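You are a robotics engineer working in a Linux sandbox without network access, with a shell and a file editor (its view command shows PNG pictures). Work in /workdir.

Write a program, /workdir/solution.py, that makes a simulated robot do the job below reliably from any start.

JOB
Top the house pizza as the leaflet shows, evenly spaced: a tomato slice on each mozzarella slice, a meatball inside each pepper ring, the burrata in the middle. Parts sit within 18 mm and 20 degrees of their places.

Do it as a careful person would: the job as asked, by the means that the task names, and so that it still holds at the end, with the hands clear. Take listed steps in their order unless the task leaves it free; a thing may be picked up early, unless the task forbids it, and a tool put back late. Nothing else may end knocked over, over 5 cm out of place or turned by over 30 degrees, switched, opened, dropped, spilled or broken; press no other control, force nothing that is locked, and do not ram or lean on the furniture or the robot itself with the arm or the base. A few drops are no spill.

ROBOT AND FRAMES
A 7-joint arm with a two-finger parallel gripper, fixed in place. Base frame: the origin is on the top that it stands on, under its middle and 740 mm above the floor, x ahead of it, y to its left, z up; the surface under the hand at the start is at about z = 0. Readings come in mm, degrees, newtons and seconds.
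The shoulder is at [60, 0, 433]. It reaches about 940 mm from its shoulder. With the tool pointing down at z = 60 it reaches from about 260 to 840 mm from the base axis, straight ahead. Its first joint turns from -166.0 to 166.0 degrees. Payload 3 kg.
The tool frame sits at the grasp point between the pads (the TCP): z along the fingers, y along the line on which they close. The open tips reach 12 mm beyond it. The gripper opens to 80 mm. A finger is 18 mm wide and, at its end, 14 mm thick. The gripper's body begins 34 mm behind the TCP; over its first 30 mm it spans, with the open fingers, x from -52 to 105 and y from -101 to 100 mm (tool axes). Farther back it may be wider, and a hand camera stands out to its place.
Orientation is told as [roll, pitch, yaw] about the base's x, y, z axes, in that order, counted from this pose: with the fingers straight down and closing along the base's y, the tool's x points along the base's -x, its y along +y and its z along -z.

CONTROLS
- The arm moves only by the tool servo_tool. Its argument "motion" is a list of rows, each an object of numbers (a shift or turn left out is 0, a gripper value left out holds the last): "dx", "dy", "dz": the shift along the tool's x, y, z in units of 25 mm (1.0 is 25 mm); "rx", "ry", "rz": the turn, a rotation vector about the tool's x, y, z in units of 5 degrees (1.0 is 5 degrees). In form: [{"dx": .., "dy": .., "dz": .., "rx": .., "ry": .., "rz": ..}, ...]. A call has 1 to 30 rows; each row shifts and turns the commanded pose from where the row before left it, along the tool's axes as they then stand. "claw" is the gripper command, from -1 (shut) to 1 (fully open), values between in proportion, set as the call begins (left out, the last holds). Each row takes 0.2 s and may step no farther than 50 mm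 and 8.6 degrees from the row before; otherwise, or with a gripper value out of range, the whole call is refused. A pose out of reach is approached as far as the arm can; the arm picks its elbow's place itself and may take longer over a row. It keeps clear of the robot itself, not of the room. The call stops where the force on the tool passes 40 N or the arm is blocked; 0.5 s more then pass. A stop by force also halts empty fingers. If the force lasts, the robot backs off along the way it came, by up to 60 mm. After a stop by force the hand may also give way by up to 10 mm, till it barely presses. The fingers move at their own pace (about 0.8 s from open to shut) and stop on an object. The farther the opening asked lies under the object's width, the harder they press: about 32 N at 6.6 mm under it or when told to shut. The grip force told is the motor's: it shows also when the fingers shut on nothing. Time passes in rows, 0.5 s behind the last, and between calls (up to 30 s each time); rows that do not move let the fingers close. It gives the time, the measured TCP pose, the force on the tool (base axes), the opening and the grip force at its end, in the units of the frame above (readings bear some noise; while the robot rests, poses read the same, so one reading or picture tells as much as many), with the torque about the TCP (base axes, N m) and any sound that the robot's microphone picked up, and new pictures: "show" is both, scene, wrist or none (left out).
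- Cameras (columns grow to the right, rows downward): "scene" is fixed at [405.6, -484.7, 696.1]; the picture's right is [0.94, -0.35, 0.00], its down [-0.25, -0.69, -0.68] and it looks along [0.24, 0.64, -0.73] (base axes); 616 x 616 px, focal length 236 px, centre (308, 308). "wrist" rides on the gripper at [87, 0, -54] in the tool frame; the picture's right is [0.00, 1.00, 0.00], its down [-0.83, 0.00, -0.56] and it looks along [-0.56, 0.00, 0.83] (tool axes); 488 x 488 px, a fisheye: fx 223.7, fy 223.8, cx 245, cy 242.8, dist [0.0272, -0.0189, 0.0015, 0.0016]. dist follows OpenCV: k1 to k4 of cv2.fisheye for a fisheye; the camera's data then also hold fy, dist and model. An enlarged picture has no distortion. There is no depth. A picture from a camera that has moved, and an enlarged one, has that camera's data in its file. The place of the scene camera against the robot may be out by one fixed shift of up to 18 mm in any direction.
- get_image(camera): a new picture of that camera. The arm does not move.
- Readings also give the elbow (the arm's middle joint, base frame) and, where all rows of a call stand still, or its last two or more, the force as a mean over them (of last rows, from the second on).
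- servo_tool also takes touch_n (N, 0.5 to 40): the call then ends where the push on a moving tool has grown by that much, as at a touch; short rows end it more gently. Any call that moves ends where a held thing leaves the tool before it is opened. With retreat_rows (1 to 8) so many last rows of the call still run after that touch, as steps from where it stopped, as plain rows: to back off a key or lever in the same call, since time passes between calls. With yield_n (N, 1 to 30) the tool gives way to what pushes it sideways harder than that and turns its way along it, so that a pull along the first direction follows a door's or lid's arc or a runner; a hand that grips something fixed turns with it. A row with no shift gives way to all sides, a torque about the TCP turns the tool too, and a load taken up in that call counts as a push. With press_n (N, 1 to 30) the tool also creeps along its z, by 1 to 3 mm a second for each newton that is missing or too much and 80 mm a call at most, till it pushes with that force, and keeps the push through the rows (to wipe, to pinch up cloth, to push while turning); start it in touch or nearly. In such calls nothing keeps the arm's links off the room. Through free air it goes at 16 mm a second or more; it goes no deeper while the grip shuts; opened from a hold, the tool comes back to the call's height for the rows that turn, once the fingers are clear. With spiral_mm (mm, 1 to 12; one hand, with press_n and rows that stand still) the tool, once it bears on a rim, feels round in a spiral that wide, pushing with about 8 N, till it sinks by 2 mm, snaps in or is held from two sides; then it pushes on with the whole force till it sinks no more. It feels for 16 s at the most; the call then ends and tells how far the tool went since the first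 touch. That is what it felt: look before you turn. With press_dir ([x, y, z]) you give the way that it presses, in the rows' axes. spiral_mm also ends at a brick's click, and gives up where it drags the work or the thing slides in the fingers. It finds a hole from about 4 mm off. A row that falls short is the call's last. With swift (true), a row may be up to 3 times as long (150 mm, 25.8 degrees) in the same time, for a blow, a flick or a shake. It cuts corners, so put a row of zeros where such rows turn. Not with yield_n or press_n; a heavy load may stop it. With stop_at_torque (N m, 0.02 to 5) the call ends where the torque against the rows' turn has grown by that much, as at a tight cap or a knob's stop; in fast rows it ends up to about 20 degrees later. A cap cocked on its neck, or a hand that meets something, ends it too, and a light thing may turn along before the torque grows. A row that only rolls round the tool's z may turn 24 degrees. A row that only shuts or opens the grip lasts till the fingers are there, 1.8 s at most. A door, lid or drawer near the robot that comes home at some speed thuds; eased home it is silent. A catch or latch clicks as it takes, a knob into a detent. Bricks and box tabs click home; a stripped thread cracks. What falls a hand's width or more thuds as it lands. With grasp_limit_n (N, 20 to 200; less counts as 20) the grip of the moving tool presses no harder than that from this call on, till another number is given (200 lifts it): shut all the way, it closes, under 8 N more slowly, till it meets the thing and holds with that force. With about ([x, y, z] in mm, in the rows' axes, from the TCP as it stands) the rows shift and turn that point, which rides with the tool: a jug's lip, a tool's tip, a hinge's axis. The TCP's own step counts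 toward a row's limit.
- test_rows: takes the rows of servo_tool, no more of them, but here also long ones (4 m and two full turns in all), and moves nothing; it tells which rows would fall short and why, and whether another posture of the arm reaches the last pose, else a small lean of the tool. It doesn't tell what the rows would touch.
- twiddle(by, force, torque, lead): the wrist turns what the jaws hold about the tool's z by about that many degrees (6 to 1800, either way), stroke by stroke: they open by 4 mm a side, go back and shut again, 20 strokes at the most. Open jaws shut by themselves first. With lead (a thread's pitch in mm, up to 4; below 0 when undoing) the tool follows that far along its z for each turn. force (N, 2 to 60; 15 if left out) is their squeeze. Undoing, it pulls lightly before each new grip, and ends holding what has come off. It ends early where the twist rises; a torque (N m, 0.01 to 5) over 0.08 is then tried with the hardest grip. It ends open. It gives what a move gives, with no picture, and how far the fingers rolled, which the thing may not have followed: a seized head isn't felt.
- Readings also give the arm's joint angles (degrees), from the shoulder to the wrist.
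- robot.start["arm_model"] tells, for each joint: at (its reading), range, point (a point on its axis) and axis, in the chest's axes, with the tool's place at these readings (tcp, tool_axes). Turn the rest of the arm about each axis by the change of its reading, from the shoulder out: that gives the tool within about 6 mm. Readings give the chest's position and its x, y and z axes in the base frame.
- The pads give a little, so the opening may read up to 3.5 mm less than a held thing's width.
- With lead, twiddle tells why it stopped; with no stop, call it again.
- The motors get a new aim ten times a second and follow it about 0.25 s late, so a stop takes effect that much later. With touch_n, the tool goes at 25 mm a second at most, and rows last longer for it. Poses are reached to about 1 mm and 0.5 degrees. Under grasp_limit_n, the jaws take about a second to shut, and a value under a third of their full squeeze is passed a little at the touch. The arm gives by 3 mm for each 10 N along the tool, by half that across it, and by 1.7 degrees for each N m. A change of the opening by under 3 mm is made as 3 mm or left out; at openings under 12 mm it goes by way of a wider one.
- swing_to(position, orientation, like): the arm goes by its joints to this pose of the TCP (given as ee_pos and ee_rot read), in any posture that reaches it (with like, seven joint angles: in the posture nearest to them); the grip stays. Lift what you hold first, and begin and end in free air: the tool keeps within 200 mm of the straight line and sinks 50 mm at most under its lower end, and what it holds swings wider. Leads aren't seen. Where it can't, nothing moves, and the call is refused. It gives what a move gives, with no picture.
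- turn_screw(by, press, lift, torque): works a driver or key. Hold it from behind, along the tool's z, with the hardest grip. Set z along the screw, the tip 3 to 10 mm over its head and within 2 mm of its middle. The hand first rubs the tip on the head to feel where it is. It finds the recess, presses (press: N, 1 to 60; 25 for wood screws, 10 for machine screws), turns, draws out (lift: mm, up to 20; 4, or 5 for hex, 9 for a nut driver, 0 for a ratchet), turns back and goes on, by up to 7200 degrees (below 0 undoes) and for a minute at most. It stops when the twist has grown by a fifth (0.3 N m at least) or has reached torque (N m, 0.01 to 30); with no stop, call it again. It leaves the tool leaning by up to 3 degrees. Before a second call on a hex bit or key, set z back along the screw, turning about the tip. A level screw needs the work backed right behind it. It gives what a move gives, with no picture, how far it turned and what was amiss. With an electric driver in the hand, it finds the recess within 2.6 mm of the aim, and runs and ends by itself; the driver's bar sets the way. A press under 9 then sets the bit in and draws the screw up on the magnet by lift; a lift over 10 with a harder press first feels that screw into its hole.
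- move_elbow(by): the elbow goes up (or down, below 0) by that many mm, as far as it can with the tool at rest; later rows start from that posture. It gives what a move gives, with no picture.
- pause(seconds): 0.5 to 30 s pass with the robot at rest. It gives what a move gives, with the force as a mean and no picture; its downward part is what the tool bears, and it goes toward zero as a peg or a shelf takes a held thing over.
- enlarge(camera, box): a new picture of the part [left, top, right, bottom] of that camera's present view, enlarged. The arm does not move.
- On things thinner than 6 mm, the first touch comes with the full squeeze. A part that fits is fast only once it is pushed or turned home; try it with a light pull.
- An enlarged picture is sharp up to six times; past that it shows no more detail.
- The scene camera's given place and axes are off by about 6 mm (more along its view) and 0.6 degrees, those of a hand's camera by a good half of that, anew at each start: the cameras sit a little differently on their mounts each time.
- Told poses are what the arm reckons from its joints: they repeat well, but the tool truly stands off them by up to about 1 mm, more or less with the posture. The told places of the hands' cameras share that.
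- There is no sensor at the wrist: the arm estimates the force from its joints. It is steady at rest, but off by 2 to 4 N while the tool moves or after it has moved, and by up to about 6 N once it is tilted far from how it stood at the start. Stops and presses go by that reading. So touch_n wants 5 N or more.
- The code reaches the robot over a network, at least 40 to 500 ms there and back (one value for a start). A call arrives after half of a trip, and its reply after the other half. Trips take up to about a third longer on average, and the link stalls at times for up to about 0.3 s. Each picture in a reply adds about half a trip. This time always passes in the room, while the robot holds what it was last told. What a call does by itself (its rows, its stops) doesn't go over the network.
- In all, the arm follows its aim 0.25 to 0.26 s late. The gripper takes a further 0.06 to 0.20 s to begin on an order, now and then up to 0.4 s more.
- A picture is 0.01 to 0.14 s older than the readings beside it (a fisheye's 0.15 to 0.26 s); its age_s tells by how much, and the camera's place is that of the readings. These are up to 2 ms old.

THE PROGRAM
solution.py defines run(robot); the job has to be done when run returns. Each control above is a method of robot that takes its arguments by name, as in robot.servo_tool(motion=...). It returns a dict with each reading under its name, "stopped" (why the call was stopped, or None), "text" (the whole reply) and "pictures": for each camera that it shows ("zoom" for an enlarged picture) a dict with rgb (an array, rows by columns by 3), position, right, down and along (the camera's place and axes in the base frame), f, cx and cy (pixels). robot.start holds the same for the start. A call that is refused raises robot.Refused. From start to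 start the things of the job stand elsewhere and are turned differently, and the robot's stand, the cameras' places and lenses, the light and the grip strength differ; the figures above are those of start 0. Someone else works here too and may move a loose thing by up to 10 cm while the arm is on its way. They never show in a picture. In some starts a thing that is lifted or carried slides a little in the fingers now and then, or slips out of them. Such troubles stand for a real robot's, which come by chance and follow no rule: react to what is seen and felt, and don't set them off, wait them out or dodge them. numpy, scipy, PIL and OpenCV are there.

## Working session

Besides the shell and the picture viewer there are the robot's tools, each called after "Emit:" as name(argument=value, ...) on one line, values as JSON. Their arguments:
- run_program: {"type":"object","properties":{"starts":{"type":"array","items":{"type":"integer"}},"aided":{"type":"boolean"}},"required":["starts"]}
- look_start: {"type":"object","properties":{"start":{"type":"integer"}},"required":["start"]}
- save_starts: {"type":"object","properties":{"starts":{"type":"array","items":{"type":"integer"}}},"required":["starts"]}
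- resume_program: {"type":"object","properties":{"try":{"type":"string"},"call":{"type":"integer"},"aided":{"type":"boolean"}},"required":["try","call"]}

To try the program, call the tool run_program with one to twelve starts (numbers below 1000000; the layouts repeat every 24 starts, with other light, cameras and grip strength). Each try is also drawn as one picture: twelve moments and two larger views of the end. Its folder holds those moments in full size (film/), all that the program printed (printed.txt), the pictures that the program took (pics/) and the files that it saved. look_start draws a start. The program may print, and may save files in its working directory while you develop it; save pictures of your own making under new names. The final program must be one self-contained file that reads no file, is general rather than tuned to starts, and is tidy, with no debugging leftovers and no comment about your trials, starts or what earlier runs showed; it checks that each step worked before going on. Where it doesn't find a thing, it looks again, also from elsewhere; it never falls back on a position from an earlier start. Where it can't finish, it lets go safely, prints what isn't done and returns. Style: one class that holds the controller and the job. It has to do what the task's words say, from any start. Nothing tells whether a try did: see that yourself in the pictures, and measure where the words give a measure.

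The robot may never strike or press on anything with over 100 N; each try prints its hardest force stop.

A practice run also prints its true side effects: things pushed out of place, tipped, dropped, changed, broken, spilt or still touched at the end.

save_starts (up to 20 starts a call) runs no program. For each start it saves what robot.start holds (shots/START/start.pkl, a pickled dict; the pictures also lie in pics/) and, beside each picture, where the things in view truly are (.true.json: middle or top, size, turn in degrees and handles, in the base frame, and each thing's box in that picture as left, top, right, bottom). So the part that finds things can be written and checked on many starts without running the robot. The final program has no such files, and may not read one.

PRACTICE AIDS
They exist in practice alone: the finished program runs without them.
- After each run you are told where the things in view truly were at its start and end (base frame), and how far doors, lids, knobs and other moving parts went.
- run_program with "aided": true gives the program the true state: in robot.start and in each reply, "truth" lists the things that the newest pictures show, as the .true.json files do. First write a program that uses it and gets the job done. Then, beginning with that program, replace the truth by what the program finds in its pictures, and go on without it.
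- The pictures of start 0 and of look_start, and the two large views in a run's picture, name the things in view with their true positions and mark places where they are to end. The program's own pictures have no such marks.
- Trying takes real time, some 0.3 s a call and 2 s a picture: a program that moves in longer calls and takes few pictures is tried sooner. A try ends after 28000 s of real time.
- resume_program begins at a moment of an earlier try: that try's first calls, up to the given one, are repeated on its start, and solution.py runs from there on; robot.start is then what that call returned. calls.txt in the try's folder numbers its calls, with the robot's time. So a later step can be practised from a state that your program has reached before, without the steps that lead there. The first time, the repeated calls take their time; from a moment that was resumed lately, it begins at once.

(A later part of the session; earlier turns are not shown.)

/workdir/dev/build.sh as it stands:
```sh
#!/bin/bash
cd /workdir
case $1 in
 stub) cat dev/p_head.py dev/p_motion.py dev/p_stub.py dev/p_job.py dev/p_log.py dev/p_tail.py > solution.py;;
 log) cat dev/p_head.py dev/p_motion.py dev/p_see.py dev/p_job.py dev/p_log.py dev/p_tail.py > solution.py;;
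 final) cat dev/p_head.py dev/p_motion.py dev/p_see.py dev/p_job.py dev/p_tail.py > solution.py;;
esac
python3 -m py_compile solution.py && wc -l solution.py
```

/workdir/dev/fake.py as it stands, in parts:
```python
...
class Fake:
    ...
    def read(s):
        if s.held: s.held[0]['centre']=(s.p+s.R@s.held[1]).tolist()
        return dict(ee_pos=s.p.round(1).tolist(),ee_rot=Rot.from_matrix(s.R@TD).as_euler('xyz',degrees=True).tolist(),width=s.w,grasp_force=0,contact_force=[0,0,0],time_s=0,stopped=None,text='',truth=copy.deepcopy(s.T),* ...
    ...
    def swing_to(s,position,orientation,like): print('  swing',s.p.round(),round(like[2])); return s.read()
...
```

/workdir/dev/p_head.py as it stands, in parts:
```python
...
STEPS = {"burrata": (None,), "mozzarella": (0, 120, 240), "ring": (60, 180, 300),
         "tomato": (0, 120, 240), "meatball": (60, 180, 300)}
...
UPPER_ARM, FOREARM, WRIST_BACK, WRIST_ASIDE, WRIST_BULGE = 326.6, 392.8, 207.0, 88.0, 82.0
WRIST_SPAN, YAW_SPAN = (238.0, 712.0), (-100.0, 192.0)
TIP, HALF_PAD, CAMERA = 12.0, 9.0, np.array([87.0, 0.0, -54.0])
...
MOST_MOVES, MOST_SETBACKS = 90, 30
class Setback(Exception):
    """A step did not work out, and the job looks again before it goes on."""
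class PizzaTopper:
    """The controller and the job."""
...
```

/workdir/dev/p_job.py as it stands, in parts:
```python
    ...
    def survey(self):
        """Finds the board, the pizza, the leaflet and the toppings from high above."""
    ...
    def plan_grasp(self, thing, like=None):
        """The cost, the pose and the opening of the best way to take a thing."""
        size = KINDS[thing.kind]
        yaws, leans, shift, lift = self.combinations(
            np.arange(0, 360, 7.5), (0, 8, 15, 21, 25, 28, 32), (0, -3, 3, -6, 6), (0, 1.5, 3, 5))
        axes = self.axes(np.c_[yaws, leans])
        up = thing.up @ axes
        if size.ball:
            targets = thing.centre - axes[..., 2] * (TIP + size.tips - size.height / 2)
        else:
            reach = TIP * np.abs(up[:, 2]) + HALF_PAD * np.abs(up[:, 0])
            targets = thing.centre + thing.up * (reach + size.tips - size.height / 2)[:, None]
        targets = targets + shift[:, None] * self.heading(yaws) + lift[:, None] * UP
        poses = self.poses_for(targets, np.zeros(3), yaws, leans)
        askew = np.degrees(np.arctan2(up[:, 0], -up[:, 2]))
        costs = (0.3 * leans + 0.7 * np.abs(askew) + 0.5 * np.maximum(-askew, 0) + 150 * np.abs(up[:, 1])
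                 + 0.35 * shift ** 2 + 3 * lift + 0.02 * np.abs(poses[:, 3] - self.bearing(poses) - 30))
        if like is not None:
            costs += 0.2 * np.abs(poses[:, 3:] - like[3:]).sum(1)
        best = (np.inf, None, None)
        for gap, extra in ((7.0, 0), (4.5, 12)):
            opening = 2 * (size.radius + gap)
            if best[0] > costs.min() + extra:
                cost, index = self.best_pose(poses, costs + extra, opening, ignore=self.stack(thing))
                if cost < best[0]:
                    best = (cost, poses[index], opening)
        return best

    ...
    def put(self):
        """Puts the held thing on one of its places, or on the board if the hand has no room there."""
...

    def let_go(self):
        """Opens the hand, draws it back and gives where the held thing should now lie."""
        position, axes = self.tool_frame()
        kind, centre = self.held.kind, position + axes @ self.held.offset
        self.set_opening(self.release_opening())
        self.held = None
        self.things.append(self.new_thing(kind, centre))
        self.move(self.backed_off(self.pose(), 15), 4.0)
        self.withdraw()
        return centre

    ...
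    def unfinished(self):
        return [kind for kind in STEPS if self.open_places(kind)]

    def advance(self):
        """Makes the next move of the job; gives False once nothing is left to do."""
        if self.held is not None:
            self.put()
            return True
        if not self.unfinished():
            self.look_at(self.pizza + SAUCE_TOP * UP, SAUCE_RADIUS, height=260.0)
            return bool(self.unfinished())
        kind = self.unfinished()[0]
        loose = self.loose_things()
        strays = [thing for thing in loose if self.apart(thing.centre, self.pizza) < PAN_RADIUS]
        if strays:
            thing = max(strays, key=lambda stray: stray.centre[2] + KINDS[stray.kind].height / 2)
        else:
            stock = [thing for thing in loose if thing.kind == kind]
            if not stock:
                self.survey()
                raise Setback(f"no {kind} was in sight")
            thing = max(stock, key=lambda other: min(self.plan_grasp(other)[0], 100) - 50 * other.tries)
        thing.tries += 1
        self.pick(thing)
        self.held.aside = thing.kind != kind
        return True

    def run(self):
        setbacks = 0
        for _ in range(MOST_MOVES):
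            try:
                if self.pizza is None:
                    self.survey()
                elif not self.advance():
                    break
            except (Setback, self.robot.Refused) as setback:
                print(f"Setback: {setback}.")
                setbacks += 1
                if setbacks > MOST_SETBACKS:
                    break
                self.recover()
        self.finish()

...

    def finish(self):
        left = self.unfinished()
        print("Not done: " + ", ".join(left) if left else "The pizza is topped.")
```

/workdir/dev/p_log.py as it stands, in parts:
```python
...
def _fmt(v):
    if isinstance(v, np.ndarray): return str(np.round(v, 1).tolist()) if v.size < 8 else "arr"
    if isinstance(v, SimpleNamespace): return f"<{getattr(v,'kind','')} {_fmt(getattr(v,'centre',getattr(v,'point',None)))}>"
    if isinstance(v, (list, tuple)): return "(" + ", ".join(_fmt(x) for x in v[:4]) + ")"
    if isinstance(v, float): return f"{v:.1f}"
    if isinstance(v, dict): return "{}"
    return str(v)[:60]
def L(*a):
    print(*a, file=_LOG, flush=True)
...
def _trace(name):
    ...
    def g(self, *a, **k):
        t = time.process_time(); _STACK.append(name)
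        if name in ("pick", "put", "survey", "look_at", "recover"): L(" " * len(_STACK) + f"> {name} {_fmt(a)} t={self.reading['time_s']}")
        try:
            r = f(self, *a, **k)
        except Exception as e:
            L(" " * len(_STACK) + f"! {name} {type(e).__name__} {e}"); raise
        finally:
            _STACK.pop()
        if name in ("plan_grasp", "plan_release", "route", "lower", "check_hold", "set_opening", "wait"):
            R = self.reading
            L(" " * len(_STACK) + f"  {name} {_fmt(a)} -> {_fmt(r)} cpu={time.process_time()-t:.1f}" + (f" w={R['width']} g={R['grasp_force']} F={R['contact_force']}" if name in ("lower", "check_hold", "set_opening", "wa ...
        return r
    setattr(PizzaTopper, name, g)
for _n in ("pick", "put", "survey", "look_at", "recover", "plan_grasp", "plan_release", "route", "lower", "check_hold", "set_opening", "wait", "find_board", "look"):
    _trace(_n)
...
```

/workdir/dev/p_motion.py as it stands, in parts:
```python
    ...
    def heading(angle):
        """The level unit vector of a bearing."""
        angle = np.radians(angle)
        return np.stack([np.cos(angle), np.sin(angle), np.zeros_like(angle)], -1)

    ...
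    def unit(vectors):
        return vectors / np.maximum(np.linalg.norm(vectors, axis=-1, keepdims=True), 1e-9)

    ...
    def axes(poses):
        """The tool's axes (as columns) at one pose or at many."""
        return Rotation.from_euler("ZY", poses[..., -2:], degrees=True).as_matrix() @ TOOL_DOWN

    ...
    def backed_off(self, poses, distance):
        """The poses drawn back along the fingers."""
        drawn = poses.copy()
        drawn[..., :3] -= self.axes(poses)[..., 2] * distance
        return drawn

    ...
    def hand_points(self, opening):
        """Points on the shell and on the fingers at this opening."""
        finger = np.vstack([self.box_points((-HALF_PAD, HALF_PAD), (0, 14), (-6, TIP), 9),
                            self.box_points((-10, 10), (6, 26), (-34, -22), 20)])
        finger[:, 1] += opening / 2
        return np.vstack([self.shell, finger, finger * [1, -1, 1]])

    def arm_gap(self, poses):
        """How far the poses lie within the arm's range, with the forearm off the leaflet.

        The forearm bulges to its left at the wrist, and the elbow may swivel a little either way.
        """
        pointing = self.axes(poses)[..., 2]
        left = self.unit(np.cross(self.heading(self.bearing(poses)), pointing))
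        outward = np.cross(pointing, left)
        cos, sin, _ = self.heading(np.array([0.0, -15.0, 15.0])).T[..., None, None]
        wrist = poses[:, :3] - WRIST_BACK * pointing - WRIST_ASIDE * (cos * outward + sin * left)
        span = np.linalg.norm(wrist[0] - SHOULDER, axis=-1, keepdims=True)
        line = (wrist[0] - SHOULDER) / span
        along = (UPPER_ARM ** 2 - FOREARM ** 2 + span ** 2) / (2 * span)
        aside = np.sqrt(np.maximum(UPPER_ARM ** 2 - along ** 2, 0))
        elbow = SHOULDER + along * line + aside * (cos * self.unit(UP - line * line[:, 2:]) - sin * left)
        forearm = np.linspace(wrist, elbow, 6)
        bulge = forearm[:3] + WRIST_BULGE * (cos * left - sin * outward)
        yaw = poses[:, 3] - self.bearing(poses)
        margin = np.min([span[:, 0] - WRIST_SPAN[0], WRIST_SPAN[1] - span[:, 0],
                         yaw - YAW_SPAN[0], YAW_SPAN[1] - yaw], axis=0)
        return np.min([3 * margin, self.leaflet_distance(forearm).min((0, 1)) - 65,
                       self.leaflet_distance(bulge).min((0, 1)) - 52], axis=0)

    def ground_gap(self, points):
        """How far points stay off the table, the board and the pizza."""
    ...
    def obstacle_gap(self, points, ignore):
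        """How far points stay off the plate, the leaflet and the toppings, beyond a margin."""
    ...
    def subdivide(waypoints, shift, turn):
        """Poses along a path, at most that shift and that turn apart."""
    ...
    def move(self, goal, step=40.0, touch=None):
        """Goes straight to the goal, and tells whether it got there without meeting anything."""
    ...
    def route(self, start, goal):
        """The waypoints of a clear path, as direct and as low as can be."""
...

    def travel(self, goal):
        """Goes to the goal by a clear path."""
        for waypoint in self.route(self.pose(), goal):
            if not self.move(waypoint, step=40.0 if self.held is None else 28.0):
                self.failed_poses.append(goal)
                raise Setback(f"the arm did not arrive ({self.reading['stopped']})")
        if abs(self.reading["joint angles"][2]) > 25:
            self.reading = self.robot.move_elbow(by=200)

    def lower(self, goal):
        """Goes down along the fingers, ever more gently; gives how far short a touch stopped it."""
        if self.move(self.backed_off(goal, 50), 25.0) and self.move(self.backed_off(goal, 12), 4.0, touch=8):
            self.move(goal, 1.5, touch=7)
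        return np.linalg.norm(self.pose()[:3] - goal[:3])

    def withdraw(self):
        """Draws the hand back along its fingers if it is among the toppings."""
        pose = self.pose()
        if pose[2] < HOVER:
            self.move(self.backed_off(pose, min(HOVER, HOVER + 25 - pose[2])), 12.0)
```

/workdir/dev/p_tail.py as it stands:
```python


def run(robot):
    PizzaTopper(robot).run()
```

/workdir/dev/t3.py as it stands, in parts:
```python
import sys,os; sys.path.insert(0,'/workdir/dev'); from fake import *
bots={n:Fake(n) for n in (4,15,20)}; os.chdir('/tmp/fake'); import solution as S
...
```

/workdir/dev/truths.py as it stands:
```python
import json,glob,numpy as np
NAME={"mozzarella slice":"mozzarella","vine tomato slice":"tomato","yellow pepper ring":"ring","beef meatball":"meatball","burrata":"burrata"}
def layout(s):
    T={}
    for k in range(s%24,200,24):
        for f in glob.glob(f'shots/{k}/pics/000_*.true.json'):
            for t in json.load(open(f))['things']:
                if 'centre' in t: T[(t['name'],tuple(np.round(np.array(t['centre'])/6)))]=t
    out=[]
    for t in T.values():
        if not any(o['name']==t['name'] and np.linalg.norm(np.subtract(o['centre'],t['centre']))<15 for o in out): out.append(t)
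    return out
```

```bash
cd /workdir; python3 - <<'E'
p=open('dev/p_motion.py').read()
a=p.index('    def travel(self'); b=p.index('\n    def lower(')
p=p[:a]+'''    def travel(self, goal):
        """Goes to the goal by a clear path, in legs short enough to keep the arm's posture."""
        start = self.pose()
        for waypoint in self.subdivide([start] + self.route(start, goal), 300, 55)[1:]:
            arrived = self.move(waypoint, step=40.0 if self.held is None else 28.0)
            self.straighten_arm()
            if not arrived and not self.move(waypoint, step=10.0, touch=10):
                self.failed_poses.append(goal)
                raise Setback(f"the arm did not arrive ({self.reading['stopped']})")

    def straighten_arm(self):
        """Brings elbow and wrist back into the arm's upright plane, with the tool in place."""
        joints, pose = self.reading["joint angles"], self.pose()
        if max(abs(joints[2]), abs(joints[4]) - 0.8 * abs(pose[4])) > 25:
            bearing = self.bearing(pose)
            upright = [bearing, joints[1], 0, joints[3], 0, joints[5], bearing - pose[3]]
            try:
                self.reading = self.robot.swing_to(position=self.reading["ee_pos"], orientation=self.reading["ee_rot"],
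                                                   like=list(map(float, upright)))
            except self.robot.Refused:
                self.reading = self.robot.move_elbow(by=200)
'''+p[b:]
open('dev/p_motion.py','w').write(p)
j=open('dev/p_job.py').read()
j=j.replace("(0, 8, 15, 21, 25, 28, 32), (0, -3","(0, 8, -8, 15, -15, 21, -21, 25, 28, 32), (0, -3").replace("costs = (0.3 * leans + 0.7","costs = (0.3 * np.abs(leans) + 0.7")
j=j.replace('''    def finish(self):
        left = self.unfinished()
''','''    def finish(self):
        """Puts down whatever is still held, takes the hand clear and tells what is not done."""
        if self.held is not None:
            self.held.aside = True
            self.attempt(self.put)
        if self.held is not None:
            self.attempt(self.set_down)
        self.attempt(self.withdraw)
        left = list(STEPS) if self.pizza is None else self.unfinished()
''')
a=j.index('    def run(self)'); b=j.index('    def finish(self)')
j=j[:a]+'''    def attempt(self, step):
        """Runs a step, and gives None if it met a setback."""
        try:
            return step()
        except (Setback, self.robot.Refused) as setback:
            print(f"Setback: {setback}.")
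            return None

    def run(self):
        setbacks = 0
        for _ in range(MOST_MOVES):
            more = self.attempt(self.advance)
            if more is None:
                setbacks += 1
                self.attempt(self.withdraw)
                self.attempt(self.look)
            if more is False or setbacks > MOST_SETBACKS:
                break
        self.finish()

'''+j[b:]
j=j.replace('''        if self.held is not None:
            self.put()
            return True
        if not self.unfinished():''','''        if self.pizza is None:
            self.survey()
        if self.held is not None:
            self.put()
            return True
        if not self.unfinished():''')
j=j.replace('''    def let_go(self):''','''    def set_down(self):
        """Lowers the held thing where the hand is until it touches, and lets go."""
        pose = self.pose()
        pose[2] = -(self.held.outline @ self.axes(pose)[2]).min()
        self.move(pose, 2.0, touch=7)
        self.let_go()

    def let_go(self):''')
open('dev/p_job.py','w').write(j)
l=open('dev/p_log.py').read()
l=l.replace('"recover", ','').replace(', "recover"','')
l+='''_straighten = PizzaTopper.straighten_arm
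def _straighten2(self):
    a = self.reading; _straighten(self); b = self.reading
    if a is not b: L("      straighten", np.round(a["joint angles"]).astype(int).tolist(), "->", np.round(b["joint angles"]).astype(int).tolist(), _fmt(self.pose()), b["stopped"], round(b["time_s"] - a["time_s"], 1), round(float(np.linalg.norm(np.subtract(a["ee_pos"], b["ee_pos"]))), 1))
PizzaTopper.straighten_arm = _straighten2
import builtins
_said = []
def print(*a, **k):
    if "file" not in k:
        L("PRINT", *a); _said.append(a)
        if _said.count(a) > 2: return
    builtins.print(*a, **k)
'''
open('dev/p_log.py','w').write(l)
t=open('dev/truths.py').read()
t=t.replace("    out=[]\n","""    for f in sorted(glob.glob('runs/*/meta.jsonl')):
        if int(f.split('start')[1].split('/')[0])%24==s%24:
            for l in list(open(f))[:6]:
                m=json.loads(l)
                if m['tag'].startswith('survey') or 'survey' in m['tag'][:16]:
                    for t in m['truth'] or []:
                        if 'size' in t and not any(k[0]==t['name'] for k in T): T[(t['name'],0)]=t
    out=[]
""")
open('dev/truths.py','w').write(t)
f=open('dev/fake.py').read()
open('dev/fake.py','w').write(f)
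E
dev/build.sh stub; python3 dev/fake.py 4 5 8 9 10 22 2>&1 | uniq -c | paste -sd' ' | tr -s ' ' | cut -c1-2500; grep -E "=====|lower" /tmp/fake/log.txt | awk '/=====/{printf "\n%s: ",$2;n=0} /lower/{n++; l=$6; gsub(/[\]\)]/,"",l); if (l+0>8.5||l+0<-0.5) printf "%s%s%s%s%s  ",$2,$3,$4,$5,$6}' | cut -c1-520
```

```text
819 solution.py
 1 == 4 1 The pizza is topped. 1 time 8 1 == 5 2 Setback: there is no room to take the burrata. 1 Not done: burrata, mozzarella, ring, tomato, meatball 1 time 10 1 == 8 1 The pizza is topped. 1 time 8 1 == 9 1 time 7 1 == 10 1 time 9 1 == 22 1 time 9

4: ([341.1,787.6,32.1,255.0,28.0])  ([268.1,434.2,52.3,252.0,28.0])  ([282.8,799.1,32.3,247.5,25.0])  ([266.0,560.6,52.2,210.0,25.0])  ([484.3,679.0,20.7,210.0,15.0])  ([375.3,499.3,51.4,210.0,15.0])  
5: 
8: ([124.3,707.9,22.9,195.0,-15.0])  ([308.2,400.7,46.4,192.0,-15.0])  ([240.0,110.0,28.2,37.5,21.0])  ([315.5,328.9,51.7,54.0,21.0])  
9: ([472.3,-205.3,28.2,-45.0,15.0])  
10: ([229.0,156.0,28.4,37.5,21.0])  ([374.1,370.4,39.9,36.0,21.0])  ([229.0,68.0,28.5,30.0,25.0])  ([374.0,370.4,52.0,30.0,25.0])  ([110.0,644.9,20.9,172.5,-8.0])  ([322.8,420.0,50.6,180.0,-8.0])  
22: ([301.0,-37.0,27.7,22.5,15.0])  ([545.2,70.1,51.2,30.0,15.0])  ([873.0,178.0,19.9,180.0,32.0])  ([491.2,123.8,52.4,186.0,32.0])  
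```

Emit:
run_program(starts=[29,38,46,69], aided=true)

```text
start 29: the program ran to its end; ended at 139 s after 109 calls; force stops 0; side effects: none; picture: runs/017_start29/film.png
truly, at the start (base frame, mm): mozzarella slice middle [405.0, 306.0, 18.0], turned -24.0 degrees; mozzarella slice middle [317.0, 305.0, 18.0], turned 170.0 degrees; mozzarella slice middle [229.0, 306.0, 18.0], turned 129.0 degrees; vine tomato slice middle [523.0, 373.0, 5.0], turned 158.0 degrees; vine tomato slice middle [317.0, 219.0, 17.0], turned 17.0 degrees; vine tomato slice middle [229.0, 218.0, 17.0], turned -129.0 degrees; yellow pepper ring middle [405.0, 697.0, 19.0], turned -133.0 degrees; yellow pepper ring middle [317.0, 696.0, 19.0], turned -50.0 degrees; yellow pepper ring middle [229.0, 698.0, 19.0], turned 87.0 degrees; beef meatball middle [501.0, 592.0, 14.0], turned -162.0 degrees; beef meatball middle [337.0, 778.0, 26.0], turned -13.0 degrees; beef meatball middle [225.0, 757.0, 26.0], turned 177.0 degrees; burrata middle [121.0, 782.0, 22.0], turned -134.0 degrees
truly, at the end (base frame, mm): mozzarella slice middle [405.0, 306.0, 18.0], turned -24.0 degrees; mozzarella slice middle [317.0, 305.0, 18.0], turned 170.0 degrees; mozzarella slice middle [229.0, 306.0, 18.0], turned 129.0 degrees; vine tomato slice middle [523.0, 373.0, 5.0], turned 158.0 degrees; vine tomato slice middle [317.0, 219.0, 17.0], turned 17.0 degrees; vine tomato slice middle [229.0, 218.0, 17.0], turned -129.0 degrees; yellow pepper ring middle [405.0, 697.0, 19.0], turned -133.0 degrees; yellow pepper ring middle [317.0, 696.0, 19.0], turned -50.0 degrees; yellow pepper ring middle [229.0, 698.0, 19.0], turned 87.0 degrees; beef meatball middle [501.0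, 592.0, 14.0], turned -162.0 degrees; beef meatball middle [337.0, 778.0, 26.0], turned -13.0 degrees; beef meatball middle [225.0, 757.0, 26.0], turned 177.0 degrees; burrata middle [121.0, 782.0, 22.0], turned -134.0 degrees; house pizza leaflet middle [16.0, 496.0, 133.0], turned 89.0 degrees; sauced pizza middle [305.0, 500.0, 21.0], turned 90.0 degrees; topping board middle [300.0, 500.0, 6.0], turned 90.0 degrees
Setback: there is no room to take the burrata.
Setback: there is no room to take the burrata.
Not done: burrata, mozzarella, ring, tomato, meatball

start 38: the program ran to its end; ended at 505 s after 343 calls; force stops 0; side effects: none; picture: runs/017_start38/film.png
truly, at the start (base frame, mm): mozzarella slice middle [670.0, 492.0, 18.0], turned -33.0 degrees; mozzarella slice middle [692.0, 362.0, 18.0], turned -55.0 degrees; mozzarella slice middle [753.0, 299.0, 18.0], turned -96.0 degrees; vine tomato slice middle [460.0, 499.0, 5.0], turned 107.0 degrees; vine tomato slice middle [719.0, 439.0, 17.0], turned 141.0 degrees; vine tomato slice middle [815.0, 361.0, 17.0], turned 6.0 degrees; yellow pepper ring middle [352.0, 147.0, 19.0], turned 2.0 degrees; yellow pepper ring middle [415.0, 85.0, 19.0], turned 85.0 degrees; yellow pepper ring middle [476.0, 22.0, 19.0], turned -138.0 degrees; beef meatball middle [313.0, 216.0, 14.0], turned -123.0 degrees; beef meatball middle [343.0, 42.0, 26.0], turned 122.0 degrees; beef meatball middle [405.0, -11.0, 26.0], turned -112.0 degrees; burrata middle [473.0, -127.0, 26.0], turned -59.0 degrees; sauced pizza middle [562.0, 216.0, 21.0], turned -135.0 degrees
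truly, at the end (base frame, mm): mozzarella slice middle [621.0, 173.0, 29.0], turned -44.0 degrees; mozzarella slice middle [496.0, 188.0, 29.0], turned -67.0 degrees; mozzarella slice middle [570.0, 289.0, 29.0], turned -88.0 degrees; vine tomato slice middle [460.0, 499.0, 5.0], turned 107.0 degrees; vine tomato slice middle [719.0, 439.0, 17.0], turned 141.0 degrees; vine tomato slice middle [686.0, 362.0, 17.0], turned 7.0 degrees; yellow pepper ring middle [554.0, 146.0, 30.0], turned 26.0 degrees; yellow pepper ring middle [627.0, 245.0, 30.0], turned 64.0 degrees; yellow pepper ring middle [503.0, 259.0, 30.0], turned 150.0 degrees; beef meatball middle [313.0, 216.0, 14.0], turned -123.0 degrees; beef meatball middle [343.0, 42.0, 26.0], turned 122.0 degrees; beef meatball middle [405.0, -11.0, 26.0], turned -112.0 degrees; burrata middle [559.0, 219.0, 45.0], turned -55.0 degrees; sauced pizza middle [562.0, 216.0, 21.0], turned -135.0 degrees; topping board middle [566.0, 212.0, 6.0], turned -135.0 degrees; house pizza leaflet middle [792.0, 30.0, 133.0], turned -134.0 degrees
Setback: the ring is not in the hand.
Setback: the arm did not arrive (None).
Setback: the arm did not arrive (None).
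Not done: tomato, meatball

start 46: the program ran to its end; ended at 585 s after 427 calls; force stops 0; side effects: none; picture: runs/017_start46/film.png
truly, at the start (base frame, mm): mozzarella slice middle [580.0, -159.0, 6.0], turned -136.0 degrees; mozzarella slice middle [440.0, -9.0, 18.0], turned 125.0 degrees; mozzarella slice middle [378.0, 54.0, 18.0], turned 84.0 degrees; vine tomato slice middle [677.0, -60.0, 5.0], turned 112.0 degrees; vine tomato slice middle [379.0, -69.0, 17.0], turned -28.0 degrees; vine tomato slice middle [301.0, -37.0, 17.0], turned -179.0 degrees; yellow pepper ring middle [795.0, 212.0, 19.0], turned -134.0 degrees; yellow pepper ring middle [716.0, 268.0, 19.0], turned -94.0 degrees; yellow pepper ring middle [638.0, 378.0, 19.0], turned 3.0 degrees; beef meatball middle [880.0, 178.0, 14.0], turned -73.0 degrees; beef meatball middle [788.0, 312.0, 26.0], turned -58.0 degrees; beef meatball middle [761.0, 383.0, 26.0], turned 64.0 degrees; burrata middle [716.0, 435.0, 34.0], turned 49.0 degrees; sauced pizza middle [569.0, 138.0, 21.0], turned 45.0 degrees; topping board middle [566.0, 142.0, 6.0], turned 45.0 degrees
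truly, at the end (base frame, mm): mozzarella slice middle [640.0, 152.0, 29.0], turned -134.0 degrees; mozzarella slice middle [521.0, 193.0, 29.0], turned 71.0 degrees; mozzarella slice middle [544.0, 70.0, 29.0], turned 88.0 degrees; vine tomato slice middle [521.0, 192.0, 40.0], turned 167.0 degrees; vine tomato slice middle [640.0, 151.0, 40.0], turned -30.0 degrees; vine tomato slice middle [543.0, 69.0, 40.0], turned -177.0 degrees; yellow pepper ring middle [616.0, 83.0, 30.0], turned -47.0 degrees; yellow pepper ring middle [498.0, 125.0, 30.0], turned -135.0 degrees; yellow pepper ring middle [593.0, 206.0, 30.0], turned -23.0 degrees; beef meatball middle [757.0, 163.0, 26.0], turned -62.0 degrees; beef meatball middle [788.0, 312.0, 26.0], turned -58.0 degrees; beef meatball middle [761.0, 383.0, 26.0], turned 64.0 degrees; burrata middle [569.0, 138.0, 45.0], turned 51.0 degrees; sauced pizza middle [569.0, 138.0, 21.0], turned 45.0 degrees; topping board middle [566.0, 142.0, 6.0], turned 45.0 degrees; house pizza leaflet middle [374.0, 356.0, 133.0], turned 44.0 degrees
Setback: the mozzarella is not in the hand.
Setback: the mozzarella is not in the hand.
Setback: the arm did not arrive (None).
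Setback: the arm did not arrive (None).
Not done: meatball

start 69: the program ran to its end; ended at 588 s after 394 calls; force stops 0; side effects: none; picture: runs/017_start69/film.png
truly, at the start (base frame, mm): mozzarella slice middle [533.0, 477.0, 6.0], turned 130.0 degrees; mozzarella slice middle [317.0, 255.0, 18.0], turned 170.0 degrees; mozzarella slice middle [229.0, 256.0, 18.0], turned 129.0 degrees; vine tomato slice middle [614.0, 358.0, 5.0], turned 159.0 degrees; vine tomato slice middle [307.0, 136.0, 17.0], turned 27.0 degrees; vine tomato slice middle [229.0, 168.0, 17.0], turned -129.0 degrees; yellow pepper ring middle [405.0, 647.0, 19.0], turned -133.0 degrees; yellow pepper ring middle [317.0, 646.0, 19.0], turned -50.0 degrees; yellow pepper ring middle [229.0, 648.0, 19.0], turned 87.0 degrees; beef meatball middle [477.0, 588.0, 14.0], turned -62.0 degrees; beef meatball middle [337.0, 728.0, 26.0], turned -13.0 degrees; beef meatball middle [261.0, 751.0, 26.0], turned -136.0 degrees; burrata middle [182.0, 723.0, 34.0], turned -112.0 degrees; sauced pizza middle [305.0, 450.0, 21.0], turned 90.0 degrees; topping board middle [300.0, 450.0, 6.0], turned 90.0 degrees; house pizza leaflet middle [24.0, 487.0, 133.0], turned 91.0 degrees
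truly, at the end (base frame, mm): mozzarella slice middle [352.0, 503.0, 29.0], turned 127.0 degrees; mozzarella slice middle [233.0, 464.0, 29.0], turned 107.0 degrees; mozzarella slice middle [327.0, 382.0, 29.0], turned 130.0 degrees; vine tomato slice middle [232.0, 465.0, 40.0], turned 87.0 degrees; vine tomato slice middle [351.0, 503.0, 40.0], turned 15.0 degrees; vine tomato slice middle [326.0, 383.0, 40.0], turned -103.0 degrees; yellow pepper ring middle [282.0, 517.0, 30.0], turned -115.0 degrees; yellow pepper ring middle [375.0, 436.0, 30.0], turned 22.0 degrees; yellow pepper ring middle [256.0, 397.0, 30.0], turned -150.0 degrees; beef meatball middle [255.0, 397.0, 37.0], turned -67.0 degrees; beef meatball middle [374.0, 436.0, 37.0], turned -14.0 degrees; beef meatball middle [281.0, 517.0, 37.0], turned -142.0 degrees; burrata middle [304.0, 450.0, 45.0], turned -111.0 degrees; sauced pizza middle [305.0, 450.0, 21.0], turned 90.0 degrees; topping board middle [300.0, 450.0, 6.0], turned 90.0 degrees; house pizza leaflet middle [24.0, 487.0, 133.0], turned 91.0 degrees
Setback: the meatball is not in the hand.
The pizza is topped.
```

```bash
cd /workdir; for s in 38 46; do echo == $s; n=$(grep -n "did not arrive" runs/017_start$s/log.txt | head -1 | cut -d: -f1); head -$((n+6)) runs/017_start$s/log.txt | grep -E "straighten|lower|route|!|stop" | tail -11 | cut -c1-200; done; echo; grep -h straighten runs/017_start69/log.txt | cut -c1-160 | head -14; grep -B8 "is not in the hand" runs/017_start46/log.txt | grep -E "lower|wait|picture|stop" | cut -c1-170
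```

```text
== 38
   lower ([628.2, 244.8, 38.6, 24.0, 0.1]) -> 0.2 cpu=0.0 w=48.8 g=11.9 F=[-1.1, -1.2, 1.5] j=[29, 52, -5, 104, 10, 24, -8]
    route ([627.9, 245.0, 110.8, 24.3, 0.2], [709.6, 274.5, 166.1, 20.0, 0.0]) -> ([709.6, 274.5, 166.1, 20.0, 0.0]) cpu=0.0
    route ([710.2, 274.6, 165.9, 20.0, -0.3], [733.2, 331.2, 133.0, 200.0, 0.0]) -> ([733.2, 331.2, 133.0, 200.0, 0.0]) cpu=0.0
      straighten [10, 62, 23, 70, -26, 53, -162] -> [24, 59, 3, 71, -3, 50, -172] [733.1, 330.3, 132.9, 199.9, 0.3] None 1.6 0.5
   route ([733.1, 330.8, 133.0, 200.0, 0.3], [775.4, 344.6, 103.7, 202.5, 28.0]) -> ([775.4, 344.6, 103.7, 202.5, 28.0]) cpu=0.0
   route ([775.7, 344.7, 103.9, 202.4, 28.1], [775.4, 344.6, 103.7, 202.5, 28.0]) -> ([775.4, 344.6, 103.7, 202.5, 28.0]) cpu=0.0
   lower ([812.2, 359.9, 28.6, 202.5, 28.0]) -> 1.1 cpu=0.0 w=58.8 g=0.0 F=[-0.2, -1.7, 1.7] j=[24, 87, 2, 45, -8, 20, -172]
   route ([775.3, 345.0, 103.9, 202.6, 27.8], [457.4, 170.8, 126.6, 204.0, 28.2]) -> ([457.4, 170.8, 126.6, 204.0, 28.2]) cpu=0.0
 ! put Setback the arm did not arrive (None)
   route ([476.9, 181.9, 127.5, 203.9, 27.6], [457.4, 170.8, 126.6, 204.0, 28.2]) -> ([457.4, 170.8, 126.6, 204.0, 28.2]) cpu=0.0
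 ! put Setback the arm did not arrive (None)
== 46
   lower ([520.9, 192.7, 49.8, 78.0, -0.2]) -> 1.0 cpu=0.0 w=40.3 g=1.4 F=[0.3, -0.1, 1.1] j=[17, 40, 3, 130, -13, 10, -45]
    route ([520.2, 191.8, 109.9, 77.8, 0.1], [536.7, 278.2, 177.2, 80.0, 0.0]) -> ([536.7, 278.2, 177.2, 80.0, 0.0]) cpu=0.0
    route ([537.9, 278.3, 177.6, 79.7, -0.2], [793.0, 178.0, 129.5, 180.0, 0.0]) -> ([793.0, 178.0, 129.5, 180.0, 0.0]) cpu=0.0
      straighten [-3, 64, 25, 68, -28, 54, -154] -> [12, 61, 2, 68, -2, 51, -165] [792.3, 177.8, 129.4, 179.4, -0.2] None 1.4 0.5
   route ([792.2, 177.8, 129.1, 179.5, -0.2], [828.0, 178.0, 91.9, 180.0, 32.0]) -> ([828.0, 178.0, 91.9, 180.0, 32.0]) cpu=0.0
   route ([828.5, 177.8, 92.0, 180.2, 32.0], [828.0, 178.0, 91.9, 180.0, 32.0]) -> ([828.0, 178.0, 91.9, 180.0, 32.0]) cpu=0.0
   lower ([873.0, 178.0, 19.9, 180.0, 32.0]) -> 1.4 cpu=0.0 w=46.2 g=0.0 F=[1.0, 1.0, 0.5] j=[16, 89, -7, 45, -9, 16, -154]
   route ([827.5, 178.2, 91.8, 180.2, 32.1], [448.0, 114.4, 124.5, 192.0, 32.1]) -> ([448.0, 114.4, 124.5, 192.0, 32.1]) cpu=0.0
 ! put Setback the arm did not arrive (None)
   route ([554.3, 131.3, 117.7, 188.9, 31.8], [448.0, 114.4, 124.5, 192.0, 32.1]) -> ([448.0, 114.4, 124.5, 192.0, 32.1]) cpu=0.0
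 ! put Setback the arm did not arrive (None)

      straighten [43, 33, 22, 130, -32, 22, -96] -> [66, 30, 2, 132, -3, 18, -116] [247.3, 480.4, 118.9, 187.0, -0.1] None 1.5 0.1
      straighten [62, 14, -8, 164, 39, 3, -25] -> [46, 13, -3, 167, 0, 1, 4] [295.2, 222.0, 132.4, 39.9, 0.2] None 1.8 0.7
      straighten [65, 64, 25, 66, -28, 56, -87] -> [80, 61, 2, 66, -2, 53, -98] [173.9, 751.2, 141.7, 180.1, -0.2] None 1.5 0.5
      straighten [65, 70, -27, 57, 29, 59, 38] -> [52, 66, -4, 58, 4, 56, 48] [563.7, 588.8, 131.3, 0.3, -0.1] None 1.5 0.6
      straighten [34, 59, 27, 79, -31, 49, -99] -> [52, 55, 2, 81, -2, 44, -114] [482.2, 586.0, 123.9, 168.4, -0.5] None 1.5 0.5
      straighten [98, 25, -34, 154, -32, -8, -110] -> [97, 24, -28, 156, -9, -9, -128] [235.2, 384.5, 134.1, 210.1, 15.0] None 1.6 0.4
      straighten [97, 24, -28, 156, -9, -9, -128] -> [97, 24, -28, 156, -10, -9, -128] [235.3, 384.7, 134.0, 210.1, 15.0] None 1.2 0.1
   wait (2.0) -> None cpu=0.0 w=49.6 g=2.3 F=[0.0, -0.9, 0.2]
      picture 13 pick/check_hold [377.4, 54.2, 111.0, 37.8, 0.0]
      picture 14 put/check_hold [546.2, 69.9, 122.8, 47.7, 0.1]
      picture 22 pick/look [580.6, -158.7, 99.4, 14.9, 0.0]
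   lower ([580.0, -159.0, 14.0, 15.0, 0.0]) -> 0.7 cpu=0.0 w=67.9 g=0.0 F=[0.2, -1.1, -0.7] j=[-6, 50, -7, 118, 25, 14, -51]
   wait (2.0) -> None cpu=0.0 w=50.5 g=3.1 F=[0.2, -0.9, -0.6]
      picture 23 pick/check_hold [580.9, -158.8, 99.7, 15.4, 0.3]
```

```bash
cd /workdir; cat > dev/data.py <<'E'
import json,glob,sys,numpy as np
sys.path.insert(0,'/workdir/dev'); import cam
from truths import NAME
def shots(run):
    run=run if '/' in run else '/workdir/runs/'+run
    files=sorted(glob.glob(run+'/pics/*_wrist.png'),key=lambda f:int(f.split('/')[-1].split('_')[0]))[1:]
    out=[]
    for l,f in zip(open(run+'/meta.jsonl'),files):
        m=json.loads(l); m['file']=f; out.append(m)
    return out
E
cat > dev/show.py <<'E'
import sys,cv2,numpy as np; sys.path.insert(0,'/workdir/dev'); from data import *
cols,size=int(sys.argv[1]),int(sys.argv[2]); ims=[]
for a in sys.argv[3:]:
    run,ns=a.split(':'); S=shots(run)
    for n in ns.split(','):
        m=S[int(n)]; im=cv2.resize(cv2.imread(m['file']),(size,size),interpolation=cv2.INTER_AREA if size<488 else cv2.INTER_CUBIC)
        cv2.putText(im,f"{run[4:]} {n} {m['tag'][-14:]}",(3,14),0,0.45,(0,255,255),1); ims.append(im)
while len(ims)%cols: ims.append(ims[0]*0)
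cv2.imwrite('/workdir/dev/m.png',np.vstack([np.hstack(ims[i:i+cols]) for i in range(0,len(ims),cols)]))
E
python3 dev/show.py 4 400 017_start46:13,14,15,16,21,22,23,24; python3 - <<'E'
import sys; sys.path.insert(0,'/workdir/dev'); from data import *
S=shots('017_start46')
for n in (12,13,14,15,16,22,23,24,25): m=S[n]; print(n,m['tag'],m['t'],m['ee_pos'],m['width'],m['force'],[(t['centre'],t['tilt']) for t in m['truth'] if 'mozz' in t['name']])
E
grep -E "SOUND|stop" runs/017_start46/log.txt | cut -c1-200 | head -5
```

```text
12 pick/look 75.0 [379.0, 53.7, 110.7] 67.6 0.1 [([580.0, -159.0, 6.0], 0), ([440.0, -9.0, 18.0], 0), ([378.0, 54.0, 18.0], 0)]
13 pick/check_hold 89.7 [377.4, 54.2, 111.0] 49.9 0.9 [([580.0, -159.0, 6.0], 0), ([440.0, -9.0, 18.0], 0), ([377.0, 54.0, 97.0], 1)]
14 put/check_hold 92.7 [546.2, 69.9, 122.8] 49.3 0.0 [([580.0, -159.0, 6.0], 0), ([440.0, -9.0, 18.0], 0), ([523.0, 73.0, 29.0], 0)]
15 look 95.0 [546.2, 69.9, 122.8] 80.0 0.1 [([580.0, -159.0, 6.0], 0), ([440.0, -9.0, 18.0], 0), ([523.0, 73.0, 29.0], 0)]
16 pick/look_at/look 98.7 [566.3, 148.8, 145.2] 80.0 0.1 [([580.0, -159.0, 6.0], 0), ([440.0, -9.0, 18.0], 0), ([523.0, 73.0, 29.0], 0)]
22 pick/look 137.5 [580.6, -158.7, 99.4] 67.9 0.1 [([580.0, -159.0, 6.0], 0), ([440.0, -9.0, 18.0], 0), ([544.0, 70.0, 29.0], 0)]
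23 pick/check_hold 152.5 [580.9, -158.8, 99.7] 49.9 0.0 [([582.0, -161.0, 6.0], 0), ([440.0, -9.0, 18.0], 0), ([544.0, 70.0, 29.0], 0)]
24 look 154.7 [580.9, -158.8, 99.6] 80.0 0.1 [([582.0, -161.0, 6.0], 0), ([440.0, -9.0, 18.0], 0), ([544.0, 70.0, 29.0], 0)]
25 pick/look_at/look 157.2 [664.2, -131.1, 122.2] 80.0 0.1 [([582.0, -161.0, 6.0], 0), ([440.0, -9.0, 18.0], 0), ([544.0, 70.0, 29.0], 0)]
```

View /workdir/dev/m.png

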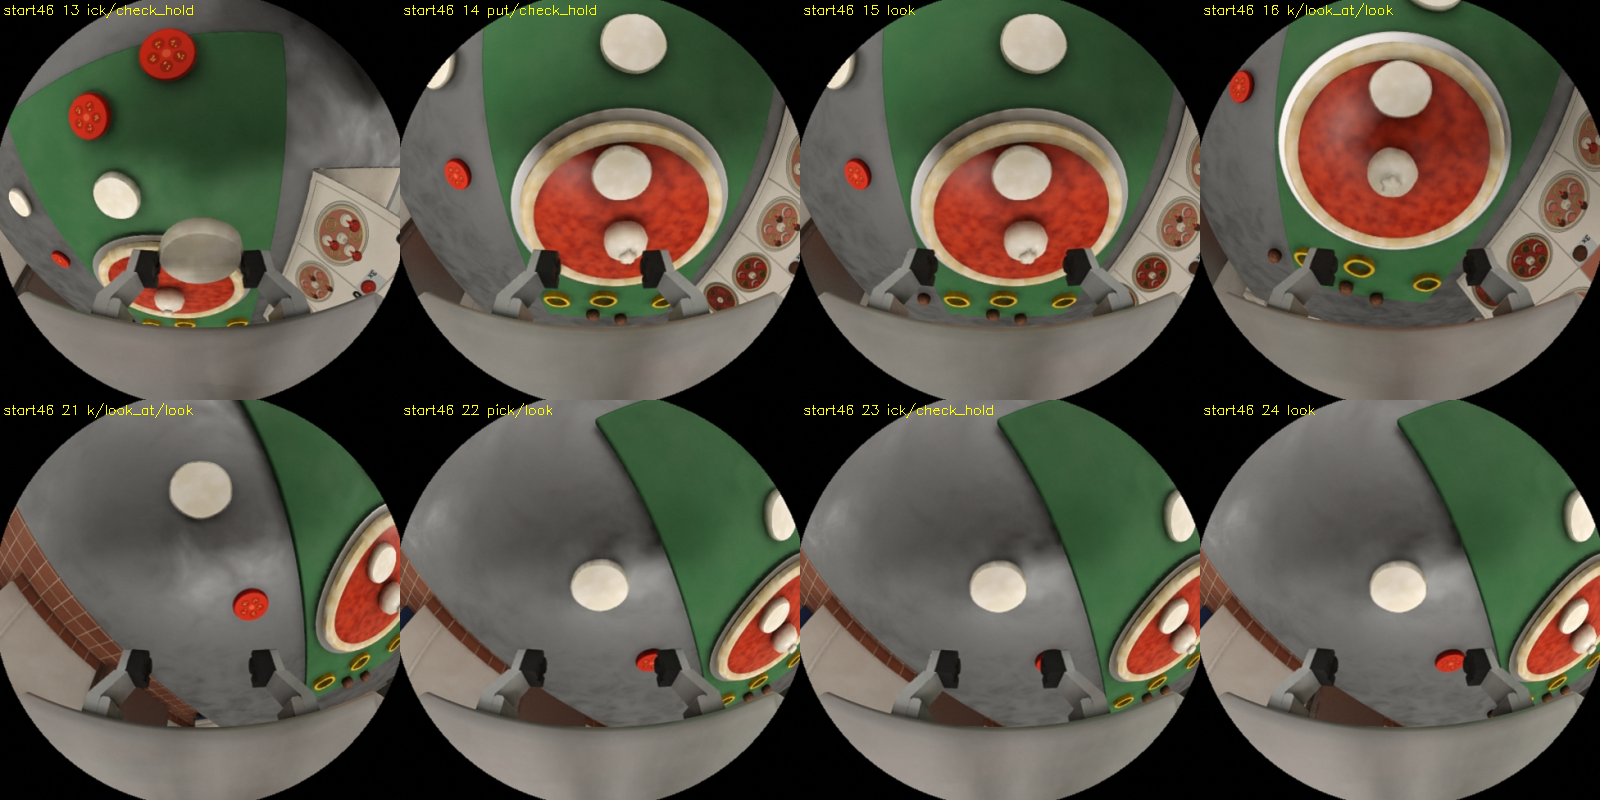

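```bash
cd /workdir; python3 - <<'E'
p=open('dev/p_motion.py').read()
p=p.replace('''        yaw = poses[:, 3] - self.bearing(poses)
        margin = np.min([span[:, 0] - WRIST_SPAN[0], WRIST_SPAN[1] - span[:, 0],
''','''        roll = Rotation.from_rotvec(FOREARM_SKEW * self.heading(self.bearing(poses) + 90), degrees=True)
        roll_axis = roll.apply(self.unit(wrist[0] - elbow[0]))
        bend = np.degrees(np.arccos(np.clip(np.sum(roll_axis * pointing, -1), -1, 1)))
        bend_back = np.where(np.sum(roll_axis * outward, -1) < 0, bend, 0)
        yaw = poses[:, 3] - self.bearing(poses)
        margin = np.min([span[:, 0] - WRIST_SPAN[0], WRIST_SPAN[1] - span[:, 0], MOST_BEND_BACK - bend_back,
''')
open('dev/p_motion.py','w').write(p)
h=open('dev/p_head.py').read()
h=h.replace("WRIST_SPAN, YAW_SPAN = (238.0, 712.0), (-100.0, 192.0)","WRIST_SPAN, YAW_SPAN, FOREARM_SKEW, MOST_BEND_BACK = (238.0, 712.0), (-104.0, 196.0), 12.1, 30.0")
open('dev/p_head.py','w').write(h)
E
dev/build.sh stub; cat > dev/t3.py <<'E'
import sys,os; sys.path.insert(0,'/workdir/dev'); from fake import *
b=Fake(5); os.chdir('/tmp/fake'); import solution as S
c=S.PizzaTopper(b); c.survey(); t=[t for t in c.things if t.kind=='burrata'][0]
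print(t.centre,t.up,c.leaflet.foot)
for yaw,lean in ((135,-15),(120,-15),(150,-15),(120,-21),(135,-21),(275,15),(275,25),(-10,8),(105,-21)):
    g=np.r_[t.centre+[0,0,6.5],yaw,lean]; out=[]
    for d in (0,25,85):
        P=c.backed_off(g,d)[None]; pts=P[:,None,:3]+c.hand_points(64)@c.axes(P).transpose(0,2,1)
        out.append((round(c.arm_gap(P)[0]),round(c.obstacle_gap(pts,[t]).min()),round(c.ground_gap(pts).min(),1)))
    print(yaw,lean,out)
for P in ([476.9,181.9,127.5,203.9,27.6],[554.3,131.3,117.7,188.9,31.8],[254.3,401.8,129.8,246.2,24.9],[176,134,28.6,0,28]): print(P,c.arm_gap(np.array([P]))/3)
E
python3 dev/t3.py
```

```text
823 solution.py
[121.  782.   21.5] [0. 0. 1.] [112.48530258 494.31584278   0.        ]
135 -15 [(-1, -25, np.float64(2.1)), (14, -18, np.float64(26.2)), (50, 6, np.float64(84.2))]
120 -15 [(-15, -21, np.float64(2.1)), (-1, -20, np.float64(26.2)), (32, -5, np.float64(84.2))]
150 -15 [(10, -20, np.float64(2.1)), (27, -12, np.float64(26.2)), (65, 26, np.float64(84.2))]
120 -21 [(-8, -21, np.float64(1.6)), (6, -19, np.float64(24.9)), (41, -5, np.float64(80.9))]
135 -21 [(11, -26, np.float64(1.6)), (28, -16, np.float64(24.9)), (66, 13, np.float64(80.9))]
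275 15 [(-40, -14, np.float64(2.1)), (-29, -10, np.float64(26.2)), (-1, -7, np.float64(84.2))]
275 25 [(-47, -26, np.float64(1.3)), (-36, -24, np.float64(24.0)), (-9, -21, np.float64(78.4))]
-10 8 [(-32, -4, np.float64(8.4)), (-12, 10, np.float64(28.0)), (26, 44, np.float64(87.0))]
105 -21 [(-30, -20, np.float64(1.6)), (-17, -18, np.float64(24.9)), (13, -19, np.float64(80.9))]
[476.9, 181.9, 127.5, 203.9, 27.6] [-2.91995908]
[554.3, 131.3, 117.7, 188.9, 31.8] [-3.55440514]
[254.3, 401.8, 129.8, 246.2, 24.9] [0.93464716]
[176, 134, 28.6, 0, 28] [14.7280444]
```

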